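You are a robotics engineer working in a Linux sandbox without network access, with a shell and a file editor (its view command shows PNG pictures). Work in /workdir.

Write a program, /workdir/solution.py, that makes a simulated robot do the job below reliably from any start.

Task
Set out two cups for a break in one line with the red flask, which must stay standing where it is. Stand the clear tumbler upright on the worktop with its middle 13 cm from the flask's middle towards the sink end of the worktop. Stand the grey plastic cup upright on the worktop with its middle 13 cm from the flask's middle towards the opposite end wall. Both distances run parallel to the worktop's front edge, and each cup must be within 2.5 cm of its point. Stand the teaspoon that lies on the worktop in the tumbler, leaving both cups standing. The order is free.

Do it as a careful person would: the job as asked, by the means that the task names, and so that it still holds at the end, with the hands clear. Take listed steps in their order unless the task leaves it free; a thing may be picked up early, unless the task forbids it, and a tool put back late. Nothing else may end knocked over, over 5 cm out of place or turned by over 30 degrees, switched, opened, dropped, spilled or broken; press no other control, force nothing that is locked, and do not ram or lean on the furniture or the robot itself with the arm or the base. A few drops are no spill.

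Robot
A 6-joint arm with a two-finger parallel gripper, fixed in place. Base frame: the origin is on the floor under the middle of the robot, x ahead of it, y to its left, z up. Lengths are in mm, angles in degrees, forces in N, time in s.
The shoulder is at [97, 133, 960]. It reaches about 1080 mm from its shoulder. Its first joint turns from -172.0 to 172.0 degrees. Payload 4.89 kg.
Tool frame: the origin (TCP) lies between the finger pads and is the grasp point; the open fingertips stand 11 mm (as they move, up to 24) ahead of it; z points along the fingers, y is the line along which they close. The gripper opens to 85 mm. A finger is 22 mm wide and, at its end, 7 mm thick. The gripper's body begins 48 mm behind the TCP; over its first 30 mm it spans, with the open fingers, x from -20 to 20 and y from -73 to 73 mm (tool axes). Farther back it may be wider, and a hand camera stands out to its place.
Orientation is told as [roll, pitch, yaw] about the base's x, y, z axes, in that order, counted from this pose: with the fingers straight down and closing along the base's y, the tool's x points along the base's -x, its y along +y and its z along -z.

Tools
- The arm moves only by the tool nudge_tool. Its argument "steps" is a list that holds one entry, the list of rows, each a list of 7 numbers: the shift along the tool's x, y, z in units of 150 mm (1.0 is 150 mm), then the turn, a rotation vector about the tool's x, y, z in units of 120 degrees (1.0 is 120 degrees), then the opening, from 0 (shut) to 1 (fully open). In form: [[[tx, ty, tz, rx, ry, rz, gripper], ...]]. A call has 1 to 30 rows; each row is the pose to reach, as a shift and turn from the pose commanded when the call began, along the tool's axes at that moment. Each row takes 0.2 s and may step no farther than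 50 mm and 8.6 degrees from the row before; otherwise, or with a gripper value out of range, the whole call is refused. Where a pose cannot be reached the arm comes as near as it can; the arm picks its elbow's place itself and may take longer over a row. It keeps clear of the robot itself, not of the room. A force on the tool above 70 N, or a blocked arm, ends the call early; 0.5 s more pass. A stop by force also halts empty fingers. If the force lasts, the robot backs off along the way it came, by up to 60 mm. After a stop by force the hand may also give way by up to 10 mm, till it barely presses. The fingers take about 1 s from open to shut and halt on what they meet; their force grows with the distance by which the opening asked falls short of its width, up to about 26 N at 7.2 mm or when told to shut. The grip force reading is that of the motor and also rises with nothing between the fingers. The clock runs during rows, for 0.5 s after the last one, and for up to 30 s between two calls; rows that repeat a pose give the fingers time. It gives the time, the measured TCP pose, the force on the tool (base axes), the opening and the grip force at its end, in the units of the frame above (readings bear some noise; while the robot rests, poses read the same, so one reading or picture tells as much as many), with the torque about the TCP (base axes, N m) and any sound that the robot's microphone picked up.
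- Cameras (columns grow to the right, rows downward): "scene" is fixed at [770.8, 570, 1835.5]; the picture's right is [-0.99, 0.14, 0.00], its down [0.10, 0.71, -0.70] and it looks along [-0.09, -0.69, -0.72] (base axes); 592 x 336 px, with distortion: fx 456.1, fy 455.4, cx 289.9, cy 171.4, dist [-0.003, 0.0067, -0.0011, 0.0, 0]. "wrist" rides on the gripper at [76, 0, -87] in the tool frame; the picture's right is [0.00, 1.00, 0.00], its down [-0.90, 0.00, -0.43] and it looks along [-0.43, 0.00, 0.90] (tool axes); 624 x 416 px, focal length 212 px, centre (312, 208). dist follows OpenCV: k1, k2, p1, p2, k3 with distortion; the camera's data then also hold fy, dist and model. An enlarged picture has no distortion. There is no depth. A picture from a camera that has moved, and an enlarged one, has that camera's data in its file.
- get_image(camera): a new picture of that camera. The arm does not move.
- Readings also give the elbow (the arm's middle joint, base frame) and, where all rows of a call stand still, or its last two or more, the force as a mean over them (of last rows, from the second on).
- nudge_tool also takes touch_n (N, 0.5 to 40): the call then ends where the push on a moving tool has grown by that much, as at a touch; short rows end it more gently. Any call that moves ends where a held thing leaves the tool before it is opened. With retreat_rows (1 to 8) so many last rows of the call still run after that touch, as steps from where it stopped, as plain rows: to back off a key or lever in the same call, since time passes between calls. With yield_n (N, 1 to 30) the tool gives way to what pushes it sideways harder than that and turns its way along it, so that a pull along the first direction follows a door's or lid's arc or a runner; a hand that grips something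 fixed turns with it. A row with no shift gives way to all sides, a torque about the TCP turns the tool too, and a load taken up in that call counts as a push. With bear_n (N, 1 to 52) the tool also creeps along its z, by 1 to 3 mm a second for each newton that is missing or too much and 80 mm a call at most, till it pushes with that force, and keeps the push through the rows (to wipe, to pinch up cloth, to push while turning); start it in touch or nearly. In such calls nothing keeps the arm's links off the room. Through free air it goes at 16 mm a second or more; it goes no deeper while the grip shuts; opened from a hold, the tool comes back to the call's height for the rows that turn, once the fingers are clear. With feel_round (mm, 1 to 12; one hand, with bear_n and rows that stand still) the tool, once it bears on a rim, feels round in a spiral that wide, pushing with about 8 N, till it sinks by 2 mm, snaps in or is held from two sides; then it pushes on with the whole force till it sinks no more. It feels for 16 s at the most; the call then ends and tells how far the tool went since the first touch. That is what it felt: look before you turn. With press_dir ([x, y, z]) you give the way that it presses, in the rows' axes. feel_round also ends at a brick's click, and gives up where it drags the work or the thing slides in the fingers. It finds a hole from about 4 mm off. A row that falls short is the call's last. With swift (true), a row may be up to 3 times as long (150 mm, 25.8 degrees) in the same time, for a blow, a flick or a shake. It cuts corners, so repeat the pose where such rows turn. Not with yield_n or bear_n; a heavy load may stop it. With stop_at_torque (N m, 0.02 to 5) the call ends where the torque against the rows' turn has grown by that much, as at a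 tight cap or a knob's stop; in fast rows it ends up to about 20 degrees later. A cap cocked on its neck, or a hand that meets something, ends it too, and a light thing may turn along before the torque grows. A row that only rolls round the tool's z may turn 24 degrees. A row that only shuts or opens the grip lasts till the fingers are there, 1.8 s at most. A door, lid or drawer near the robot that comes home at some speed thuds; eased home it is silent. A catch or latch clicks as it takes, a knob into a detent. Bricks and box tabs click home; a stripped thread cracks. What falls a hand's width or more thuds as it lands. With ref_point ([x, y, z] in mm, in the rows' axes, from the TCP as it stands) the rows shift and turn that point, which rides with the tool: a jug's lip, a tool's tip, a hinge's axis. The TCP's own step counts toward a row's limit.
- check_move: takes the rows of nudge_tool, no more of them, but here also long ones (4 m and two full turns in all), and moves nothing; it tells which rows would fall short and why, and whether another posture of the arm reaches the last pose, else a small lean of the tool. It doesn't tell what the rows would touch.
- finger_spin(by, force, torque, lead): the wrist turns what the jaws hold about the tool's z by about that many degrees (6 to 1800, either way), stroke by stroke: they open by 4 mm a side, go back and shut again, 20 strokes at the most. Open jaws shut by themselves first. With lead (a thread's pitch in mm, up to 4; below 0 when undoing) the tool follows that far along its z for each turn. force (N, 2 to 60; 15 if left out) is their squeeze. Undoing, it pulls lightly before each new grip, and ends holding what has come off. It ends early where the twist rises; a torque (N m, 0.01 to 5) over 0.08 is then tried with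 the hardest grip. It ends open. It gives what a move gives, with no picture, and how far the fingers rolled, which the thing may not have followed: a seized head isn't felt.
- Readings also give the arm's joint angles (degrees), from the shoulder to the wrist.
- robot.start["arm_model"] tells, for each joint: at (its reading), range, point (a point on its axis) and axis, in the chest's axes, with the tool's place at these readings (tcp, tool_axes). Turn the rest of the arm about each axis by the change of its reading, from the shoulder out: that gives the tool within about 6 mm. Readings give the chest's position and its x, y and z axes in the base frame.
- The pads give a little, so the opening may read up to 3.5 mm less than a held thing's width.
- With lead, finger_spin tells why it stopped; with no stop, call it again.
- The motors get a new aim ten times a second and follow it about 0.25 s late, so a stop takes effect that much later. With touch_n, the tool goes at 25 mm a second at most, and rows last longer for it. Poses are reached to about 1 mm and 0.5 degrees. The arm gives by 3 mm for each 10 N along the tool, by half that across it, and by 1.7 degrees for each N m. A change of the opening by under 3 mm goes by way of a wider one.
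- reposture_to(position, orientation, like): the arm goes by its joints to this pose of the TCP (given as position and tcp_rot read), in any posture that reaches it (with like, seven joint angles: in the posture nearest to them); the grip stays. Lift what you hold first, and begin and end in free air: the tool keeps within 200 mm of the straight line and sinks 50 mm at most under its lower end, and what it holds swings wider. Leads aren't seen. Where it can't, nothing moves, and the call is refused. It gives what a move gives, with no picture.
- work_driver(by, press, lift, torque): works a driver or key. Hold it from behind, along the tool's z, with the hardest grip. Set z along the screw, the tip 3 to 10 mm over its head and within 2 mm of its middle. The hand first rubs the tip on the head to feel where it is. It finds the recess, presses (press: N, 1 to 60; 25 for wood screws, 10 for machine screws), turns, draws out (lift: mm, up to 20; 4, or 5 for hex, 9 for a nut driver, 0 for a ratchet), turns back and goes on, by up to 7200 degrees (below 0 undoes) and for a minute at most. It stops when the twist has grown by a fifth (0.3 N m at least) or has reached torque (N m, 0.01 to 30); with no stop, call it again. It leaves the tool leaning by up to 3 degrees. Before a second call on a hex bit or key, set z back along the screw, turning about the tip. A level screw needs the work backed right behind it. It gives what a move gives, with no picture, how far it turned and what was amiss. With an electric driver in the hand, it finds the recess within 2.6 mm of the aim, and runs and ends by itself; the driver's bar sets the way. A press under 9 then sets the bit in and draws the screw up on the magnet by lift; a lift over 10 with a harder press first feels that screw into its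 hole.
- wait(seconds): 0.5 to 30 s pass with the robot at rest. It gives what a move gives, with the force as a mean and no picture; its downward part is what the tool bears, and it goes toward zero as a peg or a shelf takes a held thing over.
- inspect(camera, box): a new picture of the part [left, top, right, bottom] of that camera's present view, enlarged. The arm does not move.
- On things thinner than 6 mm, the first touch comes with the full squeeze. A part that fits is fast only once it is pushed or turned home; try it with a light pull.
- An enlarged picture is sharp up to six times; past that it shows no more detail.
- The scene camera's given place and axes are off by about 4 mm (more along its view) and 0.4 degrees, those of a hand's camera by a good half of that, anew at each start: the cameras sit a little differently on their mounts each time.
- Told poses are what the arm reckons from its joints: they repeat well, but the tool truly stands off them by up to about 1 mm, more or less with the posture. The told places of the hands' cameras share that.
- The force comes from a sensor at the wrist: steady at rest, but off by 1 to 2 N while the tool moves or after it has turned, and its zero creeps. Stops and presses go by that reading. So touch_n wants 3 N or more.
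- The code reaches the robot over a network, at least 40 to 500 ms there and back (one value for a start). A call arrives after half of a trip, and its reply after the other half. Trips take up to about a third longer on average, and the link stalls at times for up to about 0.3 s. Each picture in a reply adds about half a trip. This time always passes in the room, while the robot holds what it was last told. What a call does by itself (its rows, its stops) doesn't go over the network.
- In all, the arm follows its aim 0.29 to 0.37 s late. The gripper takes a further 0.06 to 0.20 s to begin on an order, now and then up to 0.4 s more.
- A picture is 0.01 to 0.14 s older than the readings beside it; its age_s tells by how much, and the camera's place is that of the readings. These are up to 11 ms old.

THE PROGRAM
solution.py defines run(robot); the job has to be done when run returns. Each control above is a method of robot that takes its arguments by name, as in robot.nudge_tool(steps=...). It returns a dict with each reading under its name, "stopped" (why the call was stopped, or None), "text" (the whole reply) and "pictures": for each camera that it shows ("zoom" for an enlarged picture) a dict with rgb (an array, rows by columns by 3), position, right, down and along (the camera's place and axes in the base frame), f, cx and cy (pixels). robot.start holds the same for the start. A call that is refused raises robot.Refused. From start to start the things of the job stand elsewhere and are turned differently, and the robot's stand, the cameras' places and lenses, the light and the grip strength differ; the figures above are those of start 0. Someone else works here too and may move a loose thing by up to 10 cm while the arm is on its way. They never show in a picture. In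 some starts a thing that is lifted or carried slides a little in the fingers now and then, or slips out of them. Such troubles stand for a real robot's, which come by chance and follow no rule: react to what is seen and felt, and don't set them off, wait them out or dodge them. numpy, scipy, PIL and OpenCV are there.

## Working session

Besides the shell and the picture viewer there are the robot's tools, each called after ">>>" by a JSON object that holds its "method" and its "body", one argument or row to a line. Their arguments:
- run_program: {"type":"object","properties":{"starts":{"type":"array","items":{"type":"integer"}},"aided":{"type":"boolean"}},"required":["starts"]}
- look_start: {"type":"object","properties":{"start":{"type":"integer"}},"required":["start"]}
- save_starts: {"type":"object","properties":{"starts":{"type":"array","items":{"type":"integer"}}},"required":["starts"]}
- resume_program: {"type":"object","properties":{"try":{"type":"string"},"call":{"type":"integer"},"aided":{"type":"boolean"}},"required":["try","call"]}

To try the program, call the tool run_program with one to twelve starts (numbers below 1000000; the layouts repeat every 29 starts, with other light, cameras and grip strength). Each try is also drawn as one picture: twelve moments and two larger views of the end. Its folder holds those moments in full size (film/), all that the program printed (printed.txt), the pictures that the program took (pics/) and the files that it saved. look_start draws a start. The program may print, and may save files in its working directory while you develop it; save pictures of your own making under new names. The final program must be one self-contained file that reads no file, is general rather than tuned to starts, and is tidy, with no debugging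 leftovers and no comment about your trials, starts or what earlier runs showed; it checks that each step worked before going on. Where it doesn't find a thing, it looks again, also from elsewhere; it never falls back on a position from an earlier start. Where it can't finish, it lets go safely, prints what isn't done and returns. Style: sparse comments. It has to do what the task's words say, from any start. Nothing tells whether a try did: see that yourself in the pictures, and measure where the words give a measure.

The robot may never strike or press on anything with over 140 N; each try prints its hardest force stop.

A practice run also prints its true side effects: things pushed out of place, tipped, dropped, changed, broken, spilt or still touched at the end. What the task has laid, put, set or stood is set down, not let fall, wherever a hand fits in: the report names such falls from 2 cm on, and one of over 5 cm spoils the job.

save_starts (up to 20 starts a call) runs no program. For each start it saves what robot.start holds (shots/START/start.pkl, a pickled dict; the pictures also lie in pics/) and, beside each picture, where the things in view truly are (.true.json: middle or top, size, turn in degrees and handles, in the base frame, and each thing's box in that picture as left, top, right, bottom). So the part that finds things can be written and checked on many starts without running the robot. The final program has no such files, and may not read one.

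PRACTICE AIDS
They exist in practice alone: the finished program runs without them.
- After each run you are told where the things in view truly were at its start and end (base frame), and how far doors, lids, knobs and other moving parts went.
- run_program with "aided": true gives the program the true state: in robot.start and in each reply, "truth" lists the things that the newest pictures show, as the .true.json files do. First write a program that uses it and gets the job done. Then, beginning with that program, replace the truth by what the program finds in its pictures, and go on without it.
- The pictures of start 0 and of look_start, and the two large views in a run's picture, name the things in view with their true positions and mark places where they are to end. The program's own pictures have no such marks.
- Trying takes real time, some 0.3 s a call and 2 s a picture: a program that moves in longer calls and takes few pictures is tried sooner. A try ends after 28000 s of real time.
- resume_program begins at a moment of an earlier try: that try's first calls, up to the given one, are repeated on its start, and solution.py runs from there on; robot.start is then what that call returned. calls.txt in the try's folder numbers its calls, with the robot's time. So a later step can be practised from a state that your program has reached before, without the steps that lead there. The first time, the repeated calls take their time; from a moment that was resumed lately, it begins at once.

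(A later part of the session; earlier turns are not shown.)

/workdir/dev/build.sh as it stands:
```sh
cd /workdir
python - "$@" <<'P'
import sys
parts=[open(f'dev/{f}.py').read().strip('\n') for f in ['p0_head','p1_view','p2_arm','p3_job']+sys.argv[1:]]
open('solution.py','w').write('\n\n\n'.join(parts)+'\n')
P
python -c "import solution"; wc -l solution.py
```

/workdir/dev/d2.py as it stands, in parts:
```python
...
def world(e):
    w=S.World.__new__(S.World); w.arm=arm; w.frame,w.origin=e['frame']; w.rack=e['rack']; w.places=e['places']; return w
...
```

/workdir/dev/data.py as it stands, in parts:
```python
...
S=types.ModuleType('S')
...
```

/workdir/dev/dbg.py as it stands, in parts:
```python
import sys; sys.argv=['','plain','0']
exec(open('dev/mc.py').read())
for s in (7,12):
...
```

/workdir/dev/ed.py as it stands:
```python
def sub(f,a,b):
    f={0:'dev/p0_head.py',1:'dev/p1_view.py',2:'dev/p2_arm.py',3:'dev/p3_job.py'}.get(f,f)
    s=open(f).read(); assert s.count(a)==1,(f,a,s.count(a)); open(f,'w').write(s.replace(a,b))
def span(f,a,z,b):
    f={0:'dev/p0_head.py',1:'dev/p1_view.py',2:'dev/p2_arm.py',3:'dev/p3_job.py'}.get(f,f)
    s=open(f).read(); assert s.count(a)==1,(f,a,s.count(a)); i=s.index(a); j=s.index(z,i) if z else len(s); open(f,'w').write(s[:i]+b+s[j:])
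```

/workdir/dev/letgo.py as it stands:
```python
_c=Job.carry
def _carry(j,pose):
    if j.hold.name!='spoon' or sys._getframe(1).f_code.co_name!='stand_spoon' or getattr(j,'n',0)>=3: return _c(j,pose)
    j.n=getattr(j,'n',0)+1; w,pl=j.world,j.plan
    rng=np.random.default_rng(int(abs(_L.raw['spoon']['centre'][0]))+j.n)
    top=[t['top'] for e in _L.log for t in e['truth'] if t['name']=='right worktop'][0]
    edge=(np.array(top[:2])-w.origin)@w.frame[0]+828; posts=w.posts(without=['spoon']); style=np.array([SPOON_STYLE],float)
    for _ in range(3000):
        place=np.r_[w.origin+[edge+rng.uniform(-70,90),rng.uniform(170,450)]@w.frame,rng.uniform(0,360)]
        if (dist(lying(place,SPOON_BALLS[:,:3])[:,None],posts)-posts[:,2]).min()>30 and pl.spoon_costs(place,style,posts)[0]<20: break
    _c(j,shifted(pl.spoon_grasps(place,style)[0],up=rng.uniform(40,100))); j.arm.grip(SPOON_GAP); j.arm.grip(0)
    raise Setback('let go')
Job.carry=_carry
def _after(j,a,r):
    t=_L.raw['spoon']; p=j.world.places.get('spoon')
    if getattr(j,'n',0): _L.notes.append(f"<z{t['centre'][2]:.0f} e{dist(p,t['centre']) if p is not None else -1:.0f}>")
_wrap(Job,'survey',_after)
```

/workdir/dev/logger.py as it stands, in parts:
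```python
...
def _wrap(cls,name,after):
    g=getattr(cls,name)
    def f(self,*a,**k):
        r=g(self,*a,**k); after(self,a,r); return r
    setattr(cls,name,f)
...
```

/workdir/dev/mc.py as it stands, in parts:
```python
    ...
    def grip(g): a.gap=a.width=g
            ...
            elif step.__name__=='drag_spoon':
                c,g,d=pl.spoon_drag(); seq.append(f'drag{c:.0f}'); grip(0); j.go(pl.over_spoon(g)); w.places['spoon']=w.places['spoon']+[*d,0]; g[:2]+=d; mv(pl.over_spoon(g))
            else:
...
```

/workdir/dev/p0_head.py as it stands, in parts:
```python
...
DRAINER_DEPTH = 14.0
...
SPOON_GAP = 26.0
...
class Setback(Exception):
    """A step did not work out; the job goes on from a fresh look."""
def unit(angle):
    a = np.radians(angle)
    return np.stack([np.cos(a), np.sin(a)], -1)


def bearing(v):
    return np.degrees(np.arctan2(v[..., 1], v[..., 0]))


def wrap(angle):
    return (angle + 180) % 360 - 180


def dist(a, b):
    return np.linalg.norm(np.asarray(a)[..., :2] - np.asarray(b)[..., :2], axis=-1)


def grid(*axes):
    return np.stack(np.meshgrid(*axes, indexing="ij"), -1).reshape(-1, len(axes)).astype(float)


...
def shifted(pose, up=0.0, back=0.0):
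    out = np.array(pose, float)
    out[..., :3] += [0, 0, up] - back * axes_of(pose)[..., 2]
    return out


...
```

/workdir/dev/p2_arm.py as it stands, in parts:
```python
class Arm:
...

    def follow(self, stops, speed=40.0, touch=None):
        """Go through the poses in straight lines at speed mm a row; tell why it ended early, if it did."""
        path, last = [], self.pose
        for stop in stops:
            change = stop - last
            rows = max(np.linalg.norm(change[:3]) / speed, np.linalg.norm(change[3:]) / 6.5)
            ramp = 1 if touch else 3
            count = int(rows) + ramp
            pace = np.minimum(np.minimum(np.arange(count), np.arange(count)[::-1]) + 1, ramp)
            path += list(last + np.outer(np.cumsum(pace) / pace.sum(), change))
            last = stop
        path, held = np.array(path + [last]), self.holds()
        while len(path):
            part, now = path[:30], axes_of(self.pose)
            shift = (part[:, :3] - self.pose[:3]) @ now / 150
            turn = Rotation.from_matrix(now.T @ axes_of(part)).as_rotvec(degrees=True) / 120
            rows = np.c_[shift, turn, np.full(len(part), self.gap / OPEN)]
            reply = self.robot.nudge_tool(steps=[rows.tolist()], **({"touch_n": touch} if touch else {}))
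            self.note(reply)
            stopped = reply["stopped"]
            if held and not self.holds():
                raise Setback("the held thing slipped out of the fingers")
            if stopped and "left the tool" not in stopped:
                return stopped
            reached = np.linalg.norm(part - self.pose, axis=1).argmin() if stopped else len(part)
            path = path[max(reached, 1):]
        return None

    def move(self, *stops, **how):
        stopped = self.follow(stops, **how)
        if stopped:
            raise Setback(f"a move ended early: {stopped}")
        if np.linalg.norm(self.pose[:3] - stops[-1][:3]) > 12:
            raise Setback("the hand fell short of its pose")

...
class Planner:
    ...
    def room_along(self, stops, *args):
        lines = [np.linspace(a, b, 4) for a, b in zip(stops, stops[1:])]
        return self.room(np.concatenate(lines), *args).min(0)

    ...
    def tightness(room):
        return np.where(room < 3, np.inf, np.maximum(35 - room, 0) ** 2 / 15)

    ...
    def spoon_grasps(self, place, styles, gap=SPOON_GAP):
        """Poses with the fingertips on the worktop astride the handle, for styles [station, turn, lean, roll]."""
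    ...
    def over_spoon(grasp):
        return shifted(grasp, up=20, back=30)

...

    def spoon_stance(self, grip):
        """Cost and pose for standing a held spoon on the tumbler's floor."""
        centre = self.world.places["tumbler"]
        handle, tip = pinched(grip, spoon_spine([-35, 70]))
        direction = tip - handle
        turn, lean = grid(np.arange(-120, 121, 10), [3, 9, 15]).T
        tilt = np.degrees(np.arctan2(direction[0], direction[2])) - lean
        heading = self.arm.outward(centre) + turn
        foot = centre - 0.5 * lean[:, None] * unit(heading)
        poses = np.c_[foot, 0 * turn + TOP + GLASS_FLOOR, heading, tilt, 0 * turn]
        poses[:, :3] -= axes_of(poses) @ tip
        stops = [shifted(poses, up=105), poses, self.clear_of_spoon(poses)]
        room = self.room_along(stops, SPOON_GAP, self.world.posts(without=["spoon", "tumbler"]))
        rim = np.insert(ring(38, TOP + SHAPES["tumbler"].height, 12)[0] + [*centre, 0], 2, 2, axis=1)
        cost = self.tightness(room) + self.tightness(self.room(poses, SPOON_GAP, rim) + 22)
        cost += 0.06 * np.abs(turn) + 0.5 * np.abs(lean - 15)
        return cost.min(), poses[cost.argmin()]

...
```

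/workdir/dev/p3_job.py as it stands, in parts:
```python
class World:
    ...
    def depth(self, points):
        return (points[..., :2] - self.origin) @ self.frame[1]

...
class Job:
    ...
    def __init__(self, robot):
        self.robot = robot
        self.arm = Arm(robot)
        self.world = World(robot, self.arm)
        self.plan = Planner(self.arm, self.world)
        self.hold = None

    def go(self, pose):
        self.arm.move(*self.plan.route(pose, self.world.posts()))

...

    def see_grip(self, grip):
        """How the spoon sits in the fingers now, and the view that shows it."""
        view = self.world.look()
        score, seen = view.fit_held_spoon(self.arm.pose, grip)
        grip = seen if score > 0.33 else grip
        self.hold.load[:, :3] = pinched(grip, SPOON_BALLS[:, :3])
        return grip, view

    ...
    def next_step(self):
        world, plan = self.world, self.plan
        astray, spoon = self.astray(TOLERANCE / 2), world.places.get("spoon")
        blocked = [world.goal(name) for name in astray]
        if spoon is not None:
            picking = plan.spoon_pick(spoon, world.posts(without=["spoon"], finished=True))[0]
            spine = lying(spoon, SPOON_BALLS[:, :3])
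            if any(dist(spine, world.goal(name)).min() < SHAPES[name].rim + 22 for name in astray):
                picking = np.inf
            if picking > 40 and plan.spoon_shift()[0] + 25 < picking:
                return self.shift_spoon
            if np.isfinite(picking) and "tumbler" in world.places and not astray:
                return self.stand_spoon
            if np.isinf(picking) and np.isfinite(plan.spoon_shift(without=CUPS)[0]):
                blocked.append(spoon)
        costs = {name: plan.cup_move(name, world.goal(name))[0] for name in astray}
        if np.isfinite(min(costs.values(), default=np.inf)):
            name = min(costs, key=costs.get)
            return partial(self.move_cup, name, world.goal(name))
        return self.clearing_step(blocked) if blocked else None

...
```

```bash
cd /workdir && export OMP_NUM_THREADS=1 OPENBLAS_NUM_THREADS=1 && PYTHONPATH=dev python - <<'E'
from ed import *
sub(2,"    def follow(self, stops, speed=40.0, touch=None):","    def follow(self, stops, speed=40.0, **force):")
sub(2,"ramp = 1 if touch else 3","ramp = 1 if force else 3")
sub(2,'''**({"touch_n": touch} if touch else {}))''',"**force)")
s=open('dev/p3_job.py').read().replace("touch=","touch_n="); open('dev/p3_job.py','w').write(s)
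sub(2,"    def spoon_stance(self, grip):",'''    def spoon_drag(self):
        """Cost, first and last pose for drawing the spoon aside with the shut fingertips on its bowl."""
        place, posts = self.world.places["spoon"], self.world.posts(without=["spoon"])
        turn, lean, way = grid(np.arange(0, 360, 30), [0, -20, 20, -40], [-120, -90, -60, 60, 90, 120]).T
        shift = 50 * unit(place[2] + way)
        starts = self.spoon_grasps(place, np.c_[0 * turn + 47, turn, lean, 0 * turn], 0)
        ends = starts + np.pad(shift, ((0, 0), (0, 4)))
        room = self.room_along([self.over_spoon(starts), starts, ends, self.over_spoon(ends)], 0, posts)
        free = np.minimum((dist(ends[:, None], posts) - posts[:, 2]).min(1), self.world.depth(ends) - 60)
        cost = self.tightness(room) + self.tightness(free - 15) + 0.3 * np.abs(lean) + 0.1 * shift @ self.world.frame[0]
        cost += 0.03 * np.abs(wrap(turn)) + self.random.uniform(0, 5, len(cost))
        return cost.min(), starts[cost.argmin()], ends[cost.argmin()]

    def spoon_stance(self, grip):''')
sub(3,"        self.hold = None\n\n    def go(","        self.hold, self.misses = None, 0\n\n    def go(")
sub(3,'''            arm.grip(SPOON_GAP)
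            raise Setback("the fingers did not close on the spoon's handle")
''','''            arm.grip(SPOON_GAP)
            self.misses += 1
            if self.misses % 2 == 0:
                arm.move(plan.over_spoon(grasp), speed=12)
                self.drag_spoon()
            raise Setback("the fingers did not close on the spoon's handle")
        self.misses = 0
''')
sub(3,"    def see_grip(self, grip):",'''    def drag_spoon(self):
        """Draw the spoon away from whatever keeps the fingers from getting round its handle."""
        arm, plan = self.arm, self.plan
        cost, start, end = plan.spoon_drag()
        if np.isinf(cost):
            raise Setback("there is no room to draw the spoon aside")
        arm.grip(0)
        self.go(plan.over_spoon(start))
        if not arm.follow([shifted(start, up=12), shifted(start, up=-DRAINER_DEPTH)], speed=2, touch_n=4):
            raise Setback("the fingertips did not find the spoon's bowl")
        arm.follow([arm.pose + end - start], speed=2, bear_n=5)
        arm.move(plan.over_spoon(arm.pose), speed=12)

    def see_grip(self, grip):''')
sub(3,'''                blocked.append(spoon)
''','''                blocked.append(spoon)
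            elif np.isinf(picking) and np.isfinite(plan.spoon_drag()[0]):
                return self.drag_spoon
''')
sub('dev/letgo.py',"place=np.r_[w.origin+[edge+rng.uniform(-70,90),rng.uniform(170,450)]@w.frame,rng.uniform(0,360)]","place=np.r_[w.origin+[edge+rng.uniform(10,35),rng.uniform(170,450)]@w.frame,rng.choice([135,315])+rng.uniform(-12,12)]")
sub('dev/letgo.py',"up=rng.uniform(40,100)","up=rng.choice([8,8,50])")
s=open('dev/letgo.py').read()+"_wrap(Job,'drag_spoon',lambda s,a,r:_L.notes.append('DRAG'))\nMOST_STEPS=15\n"; open('dev/letgo.py','w').write(s)
sub('dev/mc.py',"c,g,d=pl.spoon_drag();","c,g,d=pl.spoon_drag(); d=(d-g)[:2];")
sub('dev/mc.py',"w.places['spoon']=w.places['spoon']+[*d,0]","sp=w.places['spoon']; b=sp[:2]+47*S.unit(sp[2])+d; an=S.bearing(b-sp[:2]+60*S.unit(sp[2])); w.places['spoon']=np.r_[b-47*S.unit(an),an]")
E
python dev/mc.py drop 1 41 94 | cut -c1-200; bash dev/build.sh logger letgo
```

```text
41 {'spoon': [26, -54, 0.0]} drag26 shift42[-4,195,45,0] stand1[-18,0,20,0] 8/57 | flask 34  3
94 {'spoon': [111, -54, 49.0]} tP17/30 tP8/10 HIGH146 shift7[-15,0,-30,0] t20/30 HIGH250 stand1[-18,0,20,0] 9/57 | flask 29  9
Counter({'': 2})
1304 solution.py
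```

```bash
cd /workdir && ls; ls dev dev/old; cat dev/build.sh; wc -l dev/p*.py solution.py
```

```text
dev
pics
runs
shots
solution.py
start0
dev:
a.png
aided.py
b.png
build.sh
cand.py
d1.py
d2.py
d3.py
d4.py
d5.py
d6.py
d7.py
d8.py
d9.py
data.py
dbg.py
dr_again.pkl
dr_close.pkl
dr_tours.pkl
drainer.py
ed.py
ev1.py
ev10.py
ev11.py
ev12.py
ev13.py
ev14.py
ev15.py
ev16.py
ev17.py
ev2.py
ev3.py
ev4.py
ev5.py
ev5c.py
ev6.py
ev7.py
ev8.py
ev9.py
faults.py
fitarm.py
graze.py
held.pkl
inhand.py
landing.py
landing_f.py
landing_t.py
lay.py
lay2.py
letgo.py
logger.py
m1.py
m2.py
mc.py
mc_drop.txt
mc_move.txt
missed.py
mkdr.py
mkheld.py
mkset.py
mock.py
mont.py
old
outline.py
ov.py
ov_s0.png
ov_s1.png
ov_w0.png
ov_w1.png
p0_head.py
p1_view.py
p2_arm.py
p3_job.py
pic.py
pics2.py
probe1.py
r165.py
res.pkl
res0.pkl
rt.py
rv.py
sb.py
set.pkl
show.py
sp1.py
sp2.py
sp3.py
sp4.py

dev/old:
p0_head.py
p1_view.py
p1_view_008.py
p2_arm.py
solution_v1.py
solution_v2.py
solution_v3.py
solution_v4.py
v4
cd /workdir
python - "$@" <<'P'
import sys
parts=[open(f'dev/{f}.py').read().strip('\n') for f in ['p0_head','p1_view','p2_arm','p3_job']+sys.argv[1:]]
open('solution.py','w').write('\n\n\n'.join(parts)+'\n')
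P
python -c "import solution"; wc -l solution.py
   117 dev/p0_head.py
   310 dev/p1_view.py
   327 dev/p2_arm.py
   463 dev/p3_job.py
    10 dev/pic.py
     6 dev/pics2.py
     8 dev/probe1.py
  1304 solution.py
  2545 total
```

```bash
cd /workdir && cat dev/p0_head.py dev/p2_arm.py
```

```text
"""Set the tumbler and the plastic cup out beside the flask and stand the teaspoon in the tumbler.

Lengths are in mm and angles in degrees. A hand pose is [x, y, z, heading, tilt, roll]:
a positive tilt swings the fingers from straight down towards the heading.
"""
from collections import namedtuple
from copy import copy
from functools import lru_cache, partial

import cv2
import numpy as np
from scipy import ndimage
from scipy.spatial.transform import Rotation

Round = namedtuple("Round", "rim height")
Hold = namedtuple("Hold", "name origin load")

TOP = 850.0
DEPTH = 650.0
RACK = np.array([420.0, 320.0, 130.0])
SHAPES = {"flask": Round(38, 265), "tumbler": Round(39.5, 92), "cup": Round(36.5, 100)}
CUPS = ("tumbler", "cup")
GOOD_MATCH = {"flask": 0.5, "tumbler": 0.58, "cup": 0.7, "spoon": 0.53}
GLASS_FLOOR = 12.0
DRAINER_DEPTH = 14.0
SPACING = 130.0
TOLERANCE = 25.0
MOST_STEPS = 24
OPEN = 85.0
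SPOON_GAP = 26.0
SPOON_STYLE = (-18, 0, 20, 0)
CARRY = 18.0
OVERVIEW = TOP + 330
SEARCH_SPOTS = np.array([(190, 190), (-170, 190), (440, 230), (-380, 150), (0, 420), (300, 440), (-300, 420)])
PINCH = np.array([0, 0, 19.0])
HAND_CAMERA = np.array([76.0, 0, -87])
DOWN = np.diag([-1.0, 1.0, -1.0])


class Setback(Exception):
    """A step did not work out; the job goes on from a fresh look."""


def unit(angle):
    a = np.radians(angle)
    return np.stack([np.cos(a), np.sin(a)], -1)


def bearing(v):
    return np.degrees(np.arctan2(v[..., 1], v[..., 0]))


def wrap(angle):
    return (angle + 180) % 360 - 180


def dist(a, b):
    return np.linalg.norm(np.asarray(a)[..., :2] - np.asarray(b)[..., :2], axis=-1)


def grid(*axes):
    return np.stack(np.meshgrid(*axes, indexing="ij"), -1).reshape(-1, len(axes)).astype(float)


def outside(a, b):
    """Signed distance from a corner, given the signed distances from its two faces."""
    return np.hypot(np.maximum(a, 0), np.maximum(b, 0)) + np.minimum(np.maximum(a, b), 0)


def axes_of(pose):
    pose = np.asarray(pose, float)
    angles = pose.reshape(-1, 6)[:, [4, 5, 3]] * [-1, 1, 1]
    return (Rotation.from_euler("yxz", angles, degrees=True).as_matrix() @ DOWN).reshape(pose.shape[:-1] + (3, 3))


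def shifted(pose, up=0.0, back=0.0):
    out = np.array(pose, float)
    out[..., :3] += [0, 0, up] - back * axes_of(pose)[..., 2]
    return out


def spoon_spine(s):
    """Points of the spoon's middle line in its own frame; s runs from -70 (handle end) to 70 (tip)."""
    s = np.asarray(s, float)
    return np.stack([s, 0 * s, np.interp(s, [-70, -55, -35, 0, 15, 25, 70], [1.5, 2, 4.5, 10.5, 13, 12, 9])], -1)


SPOON_BALLS = np.c_[spoon_spine([-62, -40, -18, 5, 35, 56]), [9, 9, 9, 9, 15, 15]]


def lying(place, points):
    """Spoon-frame points in the base frame, for a spoon lying at place [x, y, direction]."""
    place = np.asarray(place, float)[..., None, :]
    xy = place[..., :2] + points[:, :1] * unit(place[..., 2]) + points[:, 1:2] * unit(place[..., 2] + 90)
    return np.concatenate([xy, 0 * xy[..., :1] + TOP + points[:, 2:]], -1)


def overturned(place, points):
    """The same for a spoon that lies face down."""
    return lying(place, Rotation.from_euler("xy", [180, 4], degrees=True).apply(points - [0, 0, 7]) + [0, 0, 8])


def standing(place, points):
    """The same for a spoon that leans in a tumbler at place."""
    return lying(place, Rotation.from_euler("y", 54, degrees=True).apply(points - [0, 0, 7]) + [-13, 0, 67])


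def pinched(grip, points):
    """Spoon-frame points in the tool frame, for a grip [station, angle from the fingers, depth]."""
    station, angle, depth = np.moveaxis(np.asarray(grip, float)[..., None, :], -1, 0)
    x, y, z = np.moveaxis(points - spoon_spine(station), -1, 0)
    cos, sin = np.moveaxis(unit(angle), -1, 0)
    return PINCH + np.stack([x * sin + z * cos, -y, x * cos - z * sin + depth], -1)


def from_tool(pose, points):
    return pose[:3] + points @ axes_of(pose).T
class Arm:
    """Moves the hand, and knows where the links would be at any hand pose."""

    def __init__(self, robot):
        self.robot = robot
        model = robot.start["arm_model"]
        point, axis = np.array(model["point"]), np.array(model["axis"])
        self.base = point[0] + robot.start["chest position"]
        self.upper = np.linalg.norm(np.cross(point[3] - point[1], axis[1]))
        self.fore = np.linalg.norm(np.cross(point[4] - point[3], axis[1]))
        self.offset = (point[5] - point[0]) @ axis[1]
        self.link = abs((point[6] - point[5]) @ axis[5])
        self.hand = (model["tcp"] - point[5]) @ axis[6]
        self.gap, self.strongest = OPEN, 0.0
        self.note(robot.start)

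    def note(self, reading):
        self.width, self.squeeze = reading["width"], reading["gripper_force"]
        self.strongest = max(self.strongest, self.squeeze)
        tilt, roll, heading = Rotation.from_euler("xyz", reading["tcp_rot"], degrees=True).as_euler("yxz", degrees=True)
        joints = reading["joint angles"]
        rough = joints[0] - joints[6]
        self.pose = np.array([*reading["position"], rough + wrap(heading - rough), -tilt, roll])

    def outward(self, place):
        """The heading at which the last joint is in the middle of its range."""
        v = np.asarray(place)[..., :2] - self.base[:2]
        return bearing(v) - np.degrees(np.arctan2(self.offset, np.linalg.norm(v, axis=-1)))

    def links(self, poses):
        """Whether each pose is within reach, and balls (centres, radii) that cover wrist and forearm."""
        axes = axes_of(poses)
        x, z = axes[..., 0], axes[..., 2]
        wrist = poses[:, :3] - self.hand * z - self.base
        span = np.linalg.norm(wrist[:, :2], axis=1)
        swing = bearing(wrist) - np.degrees(np.arcsin(np.clip(self.offset / span, -1, 1)))
        side = np.c_[unit(swing + 90), 0 * swing]
        ahead = np.cross(z, side)
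        bend = np.linalg.norm(ahead, axis=1)
        ahead /= bend[:, None] + 1e-9
        spin = np.degrees(np.arctan2(np.sum(np.cross(-ahead, x) * z, 1), np.sum(-ahead * x, 1)))
        knee = wrist - self.link * ahead
        end = knee - self.offset * side
        reach = np.linalg.norm(end, axis=1, keepdims=True)
        along = (self.upper ** 2 - self.fore ** 2 + reach ** 2) / (2 * reach)
        elbow = (along * end + np.sqrt(np.maximum(self.upper ** 2 - along ** 2, 0)) * np.cross(end, side)) / reach
        able = (reach[:, 0] < self.upper + self.fore - 4) & (reach[:, 0] > 230) & (span > self.offset + 90)
        able &= (np.abs(spin) < 171) & (bend > 0.4)
        runs = [(wrist, knee - 20 * ahead, 5), (knee, end + 45 * side, 4), (end + 6 * side, elbow + 6 * side, 11)]
        centres = np.concatenate([np.linspace(a, b, n, axis=1) for a, b, n in runs], 1) + self.base
        return able, centres, np.r_[np.full(9, 42.0), 67, 67, 67, 50, 42, 42, 42, 50, 67, 70, 75]

    @staticmethod
    def hand_balls(gap):
        """Balls [x, y, z, radius] that cover the hand, in the tool frame; the first six are the fingers."""
        tip = np.interp(gap, [0, 30, 60, OPEN], [24, 23, 19, 11])
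        half = gap / 2
        pairs = [(half + 4, tip - 9, 12), (half + 7, tip - 26, 13), (half + 14, tip - 47, 22),
                 (half / 2 + 29, -55, 23), (45, -78, 26)]
        balls = [(0, side * y, z, r) for y, z, r in pairs for side in (-1, 1)]
        balls += [(0, 0, -72, 24), (-37, 0, -102, 27), (52, 0, -114, 16), (82, 0, -99, 25)]
        return np.array(balls + [(0, 0, z, 41) for z in range(-105, -270, -27)], float)

    def balls(self):
        hand = self.hand_balls(self.width)
        _, centres, radii = self.links(self.pose[None])
        return np.r_[np.c_[from_tool(self.pose, hand[:, :3]), hand[:, 3]], np.c_[centres[0], radii]]

    def holds(self):
        return self.width > self.gap + 1.5

    def follow(self, stops, speed=40.0, **force):
        """Go through the poses in straight lines at speed mm a row; tell why it ended early, if it did."""
        path, last = [], self.pose
        for stop in stops:
            change = stop - last
            rows = max(np.linalg.norm(change[:3]) / speed, np.linalg.norm(change[3:]) / 6.5)
            ramp = 1 if force else 3
            count = int(rows) + ramp
            pace = np.minimum(np.minimum(np.arange(count), np.arange(count)[::-1]) + 1, ramp)
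            path += list(last + np.outer(np.cumsum(pace) / pace.sum(), change))
            last = stop
        path, held = np.array(path + [last]), self.holds()
        while len(path):
            part, now = path[:30], axes_of(self.pose)
            shift = (part[:, :3] - self.pose[:3]) @ now / 150
            turn = Rotation.from_matrix(now.T @ axes_of(part)).as_rotvec(degrees=True) / 120
            rows = np.c_[shift, turn, np.full(len(part), self.gap / OPEN)]
            reply = self.robot.nudge_tool(steps=[rows.tolist()], **force)
            self.note(reply)
            stopped = reply["stopped"]
            if held and not self.holds():
                raise Setback("the held thing slipped out of the fingers")
            if stopped and "left the tool" not in stopped:
                return stopped
            reached = np.linalg.norm(part - self.pose, axis=1).argmin() if stopped else len(part)
            path = path[max(reached, 1):]
        return None

    def move(self, *stops, **how):
        stopped = self.follow(stops, **how)
        if stopped:
            raise Setback(f"a move ended early: {stopped}")
        if np.linalg.norm(self.pose[:3] - stops[-1][:3]) > 12:
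            raise Setback("the hand fell short of its pose")

    def grip(self, gap):
        if gap != self.gap:
            self.gap = gap
            self.note(self.robot.nudge_tool(steps=[[[0.0] * 6 + [float(gap / OPEN)]] * 3]))

    def seize(self, gap):
        """Shut the fingers on a thing, and once more if they stall short of their full force."""
        self.grip(gap)
        for _ in range(2):
            if self.holds() and self.squeeze < 0.7 * self.strongest:
                self.grip(min(self.width + 12, OPEN))
                self.grip(gap)


class Planner:
    """Chooses grips and routes that keep the whole arm clear of what stands on the worktop."""

    def __init__(self, arm, world):
        self.arm, self.world = arm, world
        self.random = np.random.default_rng(0)

    def room(self, poses, gap, posts, load=None):
        """Least distance of arm, hand and load from the posts, wall, rack and worktop, per pose."""
        shape, poses = poses.shape[:-1], poses.reshape(-1, 6)
        able, link_centres, link_radii = self.arm.links(poses)
        hand = self.arm.hand_balls(gap)
        balls = hand if load is None else np.vstack([hand, load])
        centres = poses[:, None, :3] + balls[:, :3] @ axes_of(poses).transpose(0, 2, 1)
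        centres, radii = np.concatenate([centres, link_centres], 1), np.r_[balls[:, 3], link_radii]
        room = (centres[:, 6:len(hand), 2] - TOP - hand[6:, 3]).min(1) + 10
        room = np.minimum(room, (link_centres[..., 2] - TOP - link_radii).min(1))
        room = np.minimum(room, (DEPTH - self.world.depth(centres) - radii).min(1))
        for x, y, radius, top in posts:
            apart = outside(np.hypot(centres[..., 0] - x, centres[..., 1] - y) - radius, centres[..., 2] - top)
            room = np.minimum(room, (apart - radii).min(1))
        # The rack is only roughly known, so it makes a pose costly but never rules it out.
        from_rack = (self.world.from_rack(centres) - radii).min(1)
        room = np.minimum(room, np.maximum(from_rack, 6 + from_rack / 100))
        return np.where(able, room, -999.0).reshape(shape)

    def room_along(self, stops, *args):
        lines = [np.linspace(a, b, 4) for a, b in zip(stops, stops[1:])]
        return self.room(np.concatenate(lines), *args).min(0)

    @staticmethod
    def tightness(room):
        return np.where(room < 3, np.inf, np.maximum(35 - room, 0) ** 2 / 15)

    def route(self, goal, posts, load=None, level=False):
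        """Stops that lead to the goal pose; a level route rises only if there is no way round."""
        start, gap = self.arm.pose, max(self.arm.gap, min(self.arm.width, OPEN))
        ends = self.room(np.array([start, goal]), gap, posts, load)
        least = min(8, ends[ends > -900].min(initial=99) - 2)

        def cost(a, b):
            a, b = np.broadcast_arrays(np.atleast_2d(a), np.atleast_2d(b))
            length = np.linalg.norm((b - a) * [1, 1, 1, 2.5, 4, 4], axis=1)
            line = np.linspace(a, b, 33)[1:]
            room = self.room(line, gap, posts, load)
            risk = (np.maximum(50 - room, 0) / 12) ** 2
            if load is not None:
                over = (dist(line[:, :, None], posts) - posts[:, 2]).min(2)
                risk += np.maximum(70 - self.world.depth(line), 0) / 15 + np.maximum(70 - over, 0) / 15
                risk += (line[..., 2] - TOP) / 100
            return np.where(room.min(0) < least, np.inf, 40 + length * (1 + risk.mean(0)))

        count = 160
        for ceiling in [TOP] * 4 * level + [TOP + 380] * 2:
            via = start + self.random.uniform(-0.2, 1.2, (count, 3)).clip(0, 1)[:, [0, 0, 0, 1, 2, 2]] * (goal - start)
            via[:, :2] += self.random.normal(size=(count, 2)) * self.random.uniform(10, 200, (count, 1))
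            via[:, 2] += self.random.uniform(0, 1, count) ** 2 * np.maximum(ceiling - via[:, 2], 0)
            first, last = cost(start, via), cost(via, goal)
            i, j = grid(np.argsort(first)[:48:3], np.argsort(last)[:48:3]).astype(int).T
            double = first[i] + cost(via[i], via[j]) + last[j]
            one, two = np.argmin(first + last), np.argmin(double)
            price, stops = min([(cost(start, goal)[0], []), (first[one] + last[one], [via[one]]),
                                (double[two], [via[i[two]], via[j[two]]])], key=lambda option: option[0])
            if np.isfinite(price):
                return stops + [goal]
        raise Setback("no clear route")

    def viewpoint(self, spot):
        """A pose above the flask's height from which the spot shows beside the fingers."""
        tilt, turn, aside, ahead = grid([0, 10, 20, 30], [0, -25, 25],
                                        [0, -90, 90, -200, 200], [0, -70, 70, -150, 150, 250]).T
        heading = bearing(self.world.frame[1]) + turn
        poses = np.c_[0 * tilt, 0 * tilt, 0 * tilt + OVERVIEW, heading, tilt, 0 * tilt]
        eye = poses[:, :3] + axes_of(poses) @ HAND_CAMERA
        aim = eye[:, :2] + ((eye[:, 2] - TOP) * np.tan(np.radians(tilt + 10)))[:, None] * unit(heading)
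        poses[:, :2] = spot[:2] - aim + np.c_[aside, ahead] @ self.world.frame
        cost = 4 * self.tightness(self.room_along([poses, shifted(poses, up=15)], OPEN, self.world.posts()))
        return poses[np.argmin(cost + 3 * np.abs(tilt - 18) + 2 * np.abs(turn) + np.hypot(aside, ahead))]

    def hover(self, pose, rise):
        """The pose drawn back until the camera looks down on the rims, and by rise more, as far as there is room."""
        rise += max(TOP + 185 - from_tool(pose, HAND_CAMERA)[2], 0)
        raised = shifted(pose, up=rise)
        raised[:2] -= rise * np.tan(np.radians(max(pose[4] - 15, 0))) * unit(pose[3])
        poses = np.linspace(pose, raised, 8)
        return poses[np.cumprod(self.room(poses[1:], self.arm.gap, self.world.posts()) > 5).sum()]

    @staticmethod
    def over_cup(grasp):
        return shifted(grasp, up=34, back=14)

    def cup_stances(self, name, place, tilts, posts):
        """Per tilt, the best pose to hold a cup that stands at place, and its cost."""
        turns = np.arange(-160, 161, 10)
        level = TOP + SHAPES[name].height - 17
        poses = grid([place[0]], [place[1]], [level], self.arm.outward(place) + turns, tilts, [0])
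        poses = shifted(poses, back=2).reshape(len(turns), len(tilts), 6)
        room = self.room_along([shifted(poses, up=-5), shifted(poses, up=CARRY), self.over_cup(poses)], OPEN, posts)
        cost = self.tightness(room) + 0.06 * np.abs(turns)[:, None]
        return poses[cost.argmin(0), np.arange(len(tilts))], cost.min(0)

    def cup_move(self, name, goal):
        """Cost and grasp pose for taking a cup to goal; the tilt has to suit both ends."""
        tilts = np.arange(0, 66, 5)
        grasps, taking = self.cup_stances(name, self.world.places[name], tilts, self.world.posts(without=[name]))
        posts = self.world.left_behind(name)
        cost = taking + self.cup_stances(name, goal, tilts, posts)[1] + 0.4 * tilts
        if (dist(posts, goal) - posts[:, 2])[posts[:, 3] < TOP + 105].min(initial=99) < SHAPES[name].rim + 6:
            cost += np.inf
        return cost.min(), grasps[cost.argmin()]

    def parking(self, name):
        """A free place for a cup that is in the way, if there is one."""
        spots = self.world.spots()
        posts = np.r_[self.world.posts(), self.world.posts(finished=True)]
        room = (dist(spots[:, None], posts) - posts[:, 2]).min(1)
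        spots = spots[np.argsort(0.1 * dist(spots, self.world.places[name]) - np.minimum(room, 150))[:8]]
        return next((spot for spot in spots if np.isfinite(self.cup_move(name, spot)[0])), None)

    def spoon_grasps(self, place, styles, gap=SPOON_GAP):
        """Poses with the fingertips on the worktop astride the handle, for styles [station, turn, lean, roll]."""
        station, turn, lean, roll = styles.T
        spot = place[:2] + station[:, None] * unit(place[2])
        outward = self.arm.outward(spot)
        poses = np.c_[spot, 0 * lean, outward + wrap(place[2] + 180 + turn - outward), -lean, roll]
        axes = axes_of(poses)
        poses[:, 2] = TOP - (axes[:, 2] @ grid([-11, 11], [-gap / 2 - 7, gap / 2 + 7], [23]).T).min(1)
        poses[:, :2] -= np.einsum("nij,nj->ni", axes, np.c_[np.clip(-lean / 5, -6, 6), 0 * lean, 0 * lean + 20])[:, :2]
        return poses

    @staticmethod
    def over_spoon(grasp):
        return shifted(grasp, up=20, back=30)

    @staticmethod
    def grip_of(style):
        return np.array([style[0] + style[2] / 4, 90 - style[2], 0])

    def spoon_costs(self, place, styles, posts):
        poses = self.spoon_grasps(place, styles)
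        room = self.room_along([poses, self.over_spoon(poses)], SPOON_GAP, posts)
        middle = spoon_spine(styles[:, 0])
        height = np.minimum(lying(place, middle), overturned(place, middle))[:, 2] - TOP
        bite = height - 14 * np.sin(np.radians(np.abs(styles[:, 3])))
        return self.tightness(np.where(bite > 1.5, room, 0)) + 1.5 * (8 - bite) ** 2

    def spoon_pick(self, place, posts):
        """Cost and style of the best grip by which a lying spoon can be stood in the tumbler."""
        styles = grid([-25, -18, -12], [0, -7, 7, -14, 14], [5, 12, 20, 28, 36, 45], [0, -6, 6, -11, 11, -16, 16])
        cost = self.spoon_costs(place, styles, posts) + np.abs(styles - SPOON_STYLE) @ [0.6, 0.8, 0.5, 0.6]
        best = np.argsort(cost)[:12]
        standing_it = np.array([self.spoon_stance(self.grip_of(styles[i]))[0] for i in best])
        choice = np.argmin(cost[best] + np.minimum(standing_it, 999))
        return cost[best[choice]], styles[best[choice]]

    def spoon_shift(self, without=()):
        """Cost, style and new place for laying the spoon down where there is room to take it properly."""
        place, posts = self.world.places["spoon"], self.world.posts(without=["spoon", *without])
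        styles = grid([-28, -15, -4], [0, -15, 15, 165, 180, 195], np.arange(-45, 46, 15), np.arange(-24, 25, 8))
        cost = self.spoon_costs(place, styles, posts)
        cost += 0.2 * np.abs(styles[:, 2]) + 40 * np.abs(unit(styles[:, 1])[:, 1])
        style = styles[cost.argmin()]
        posts = np.r_[posts, self.world.posts(without=["spoon"], finished=True)]
        places = np.array([[*spot, angle] for spot in self.world.spots() for angle in range(0, 360, 30)])
        spines = lying(places, spoon_spine([-70, -35, 0, 70]))
        room = (dist(spines[:, :, None], posts) - posts[:, 2]).min((1, 2))
        room = np.minimum(room, np.minimum(2 * self.world.depth(spines), self.world.from_rack(spines)).min(1))
        effort = 0.05 * dist(places, place) + 0.05 * np.abs(wrap(places[:, 2] - place[2])) - np.minimum(room, 100)
        best = np.argsort(effort)[:40]
        laying = [self.spoon_costs(places[i], np.array([style, SPOON_STYLE]), posts).sum() for i in best]
        choice = np.argmin(laying + effort[best])
        return cost.min() + laying[choice], style, places[best[choice]]

    def spoon_drag(self):
        """Cost, first and last pose for drawing the spoon aside with the shut fingertips on its bowl."""
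        place, posts = self.world.places["spoon"], self.world.posts(without=["spoon"])
        turn, lean, way = grid(np.arange(0, 360, 30), [0, -20, 20, -40], [-120, -90, -60, 60, 90, 120]).T
        shift = 50 * unit(place[2] + way)
        starts = self.spoon_grasps(place, np.c_[0 * turn + 47, turn, lean, 0 * turn], 0)
        ends = starts + np.pad(shift, ((0, 0), (0, 4)))
        room = self.room_along([self.over_spoon(starts), starts, ends, self.over_spoon(ends)], 0, posts)
        free = np.minimum((dist(ends[:, None], posts) - posts[:, 2]).min(1), self.world.depth(ends) - 60)
        cost = self.tightness(room) + self.tightness(free - 15) + 0.3 * np.abs(lean) + 0.1 * shift @ self.world.frame[0]
        cost += 0.03 * np.abs(wrap(turn)) + self.random.uniform(0, 5, len(cost))
        return cost.min(), starts[cost.argmin()], ends[cost.argmin()]

    def spoon_stance(self, grip):
        """Cost and pose for standing a held spoon on the tumbler's floor."""
        centre = self.world.places["tumbler"]
        handle, tip = pinched(grip, spoon_spine([-35, 70]))
        direction = tip - handle
        turn, lean = grid(np.arange(-120, 121, 10), [3, 9, 15]).T
        tilt = np.degrees(np.arctan2(direction[0], direction[2])) - lean
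        heading = self.arm.outward(centre) + turn
        foot = centre - 0.5 * lean[:, None] * unit(heading)
        poses = np.c_[foot, 0 * turn + TOP + GLASS_FLOOR, heading, tilt, 0 * turn]
        poses[:, :3] -= axes_of(poses) @ tip
        stops = [shifted(poses, up=105), poses, self.clear_of_spoon(poses)]
        room = self.room_along(stops, SPOON_GAP, self.world.posts(without=["spoon", "tumbler"]))
        rim = np.insert(ring(38, TOP + SHAPES["tumbler"].height, 12)[0] + [*centre, 0], 2, 2, axis=1)
        cost = self.tightness(room) + self.tightness(self.room(poses, SPOON_GAP, rim) + 22)
        cost += 0.06 * np.abs(turn) + 0.5 * np.abs(lean - 15)
        return cost.min(), poses[cost.argmin()]

    @staticmethod
    def clear_of_spoon(stance):
        return shifted(stance, up=20, back=65)
```

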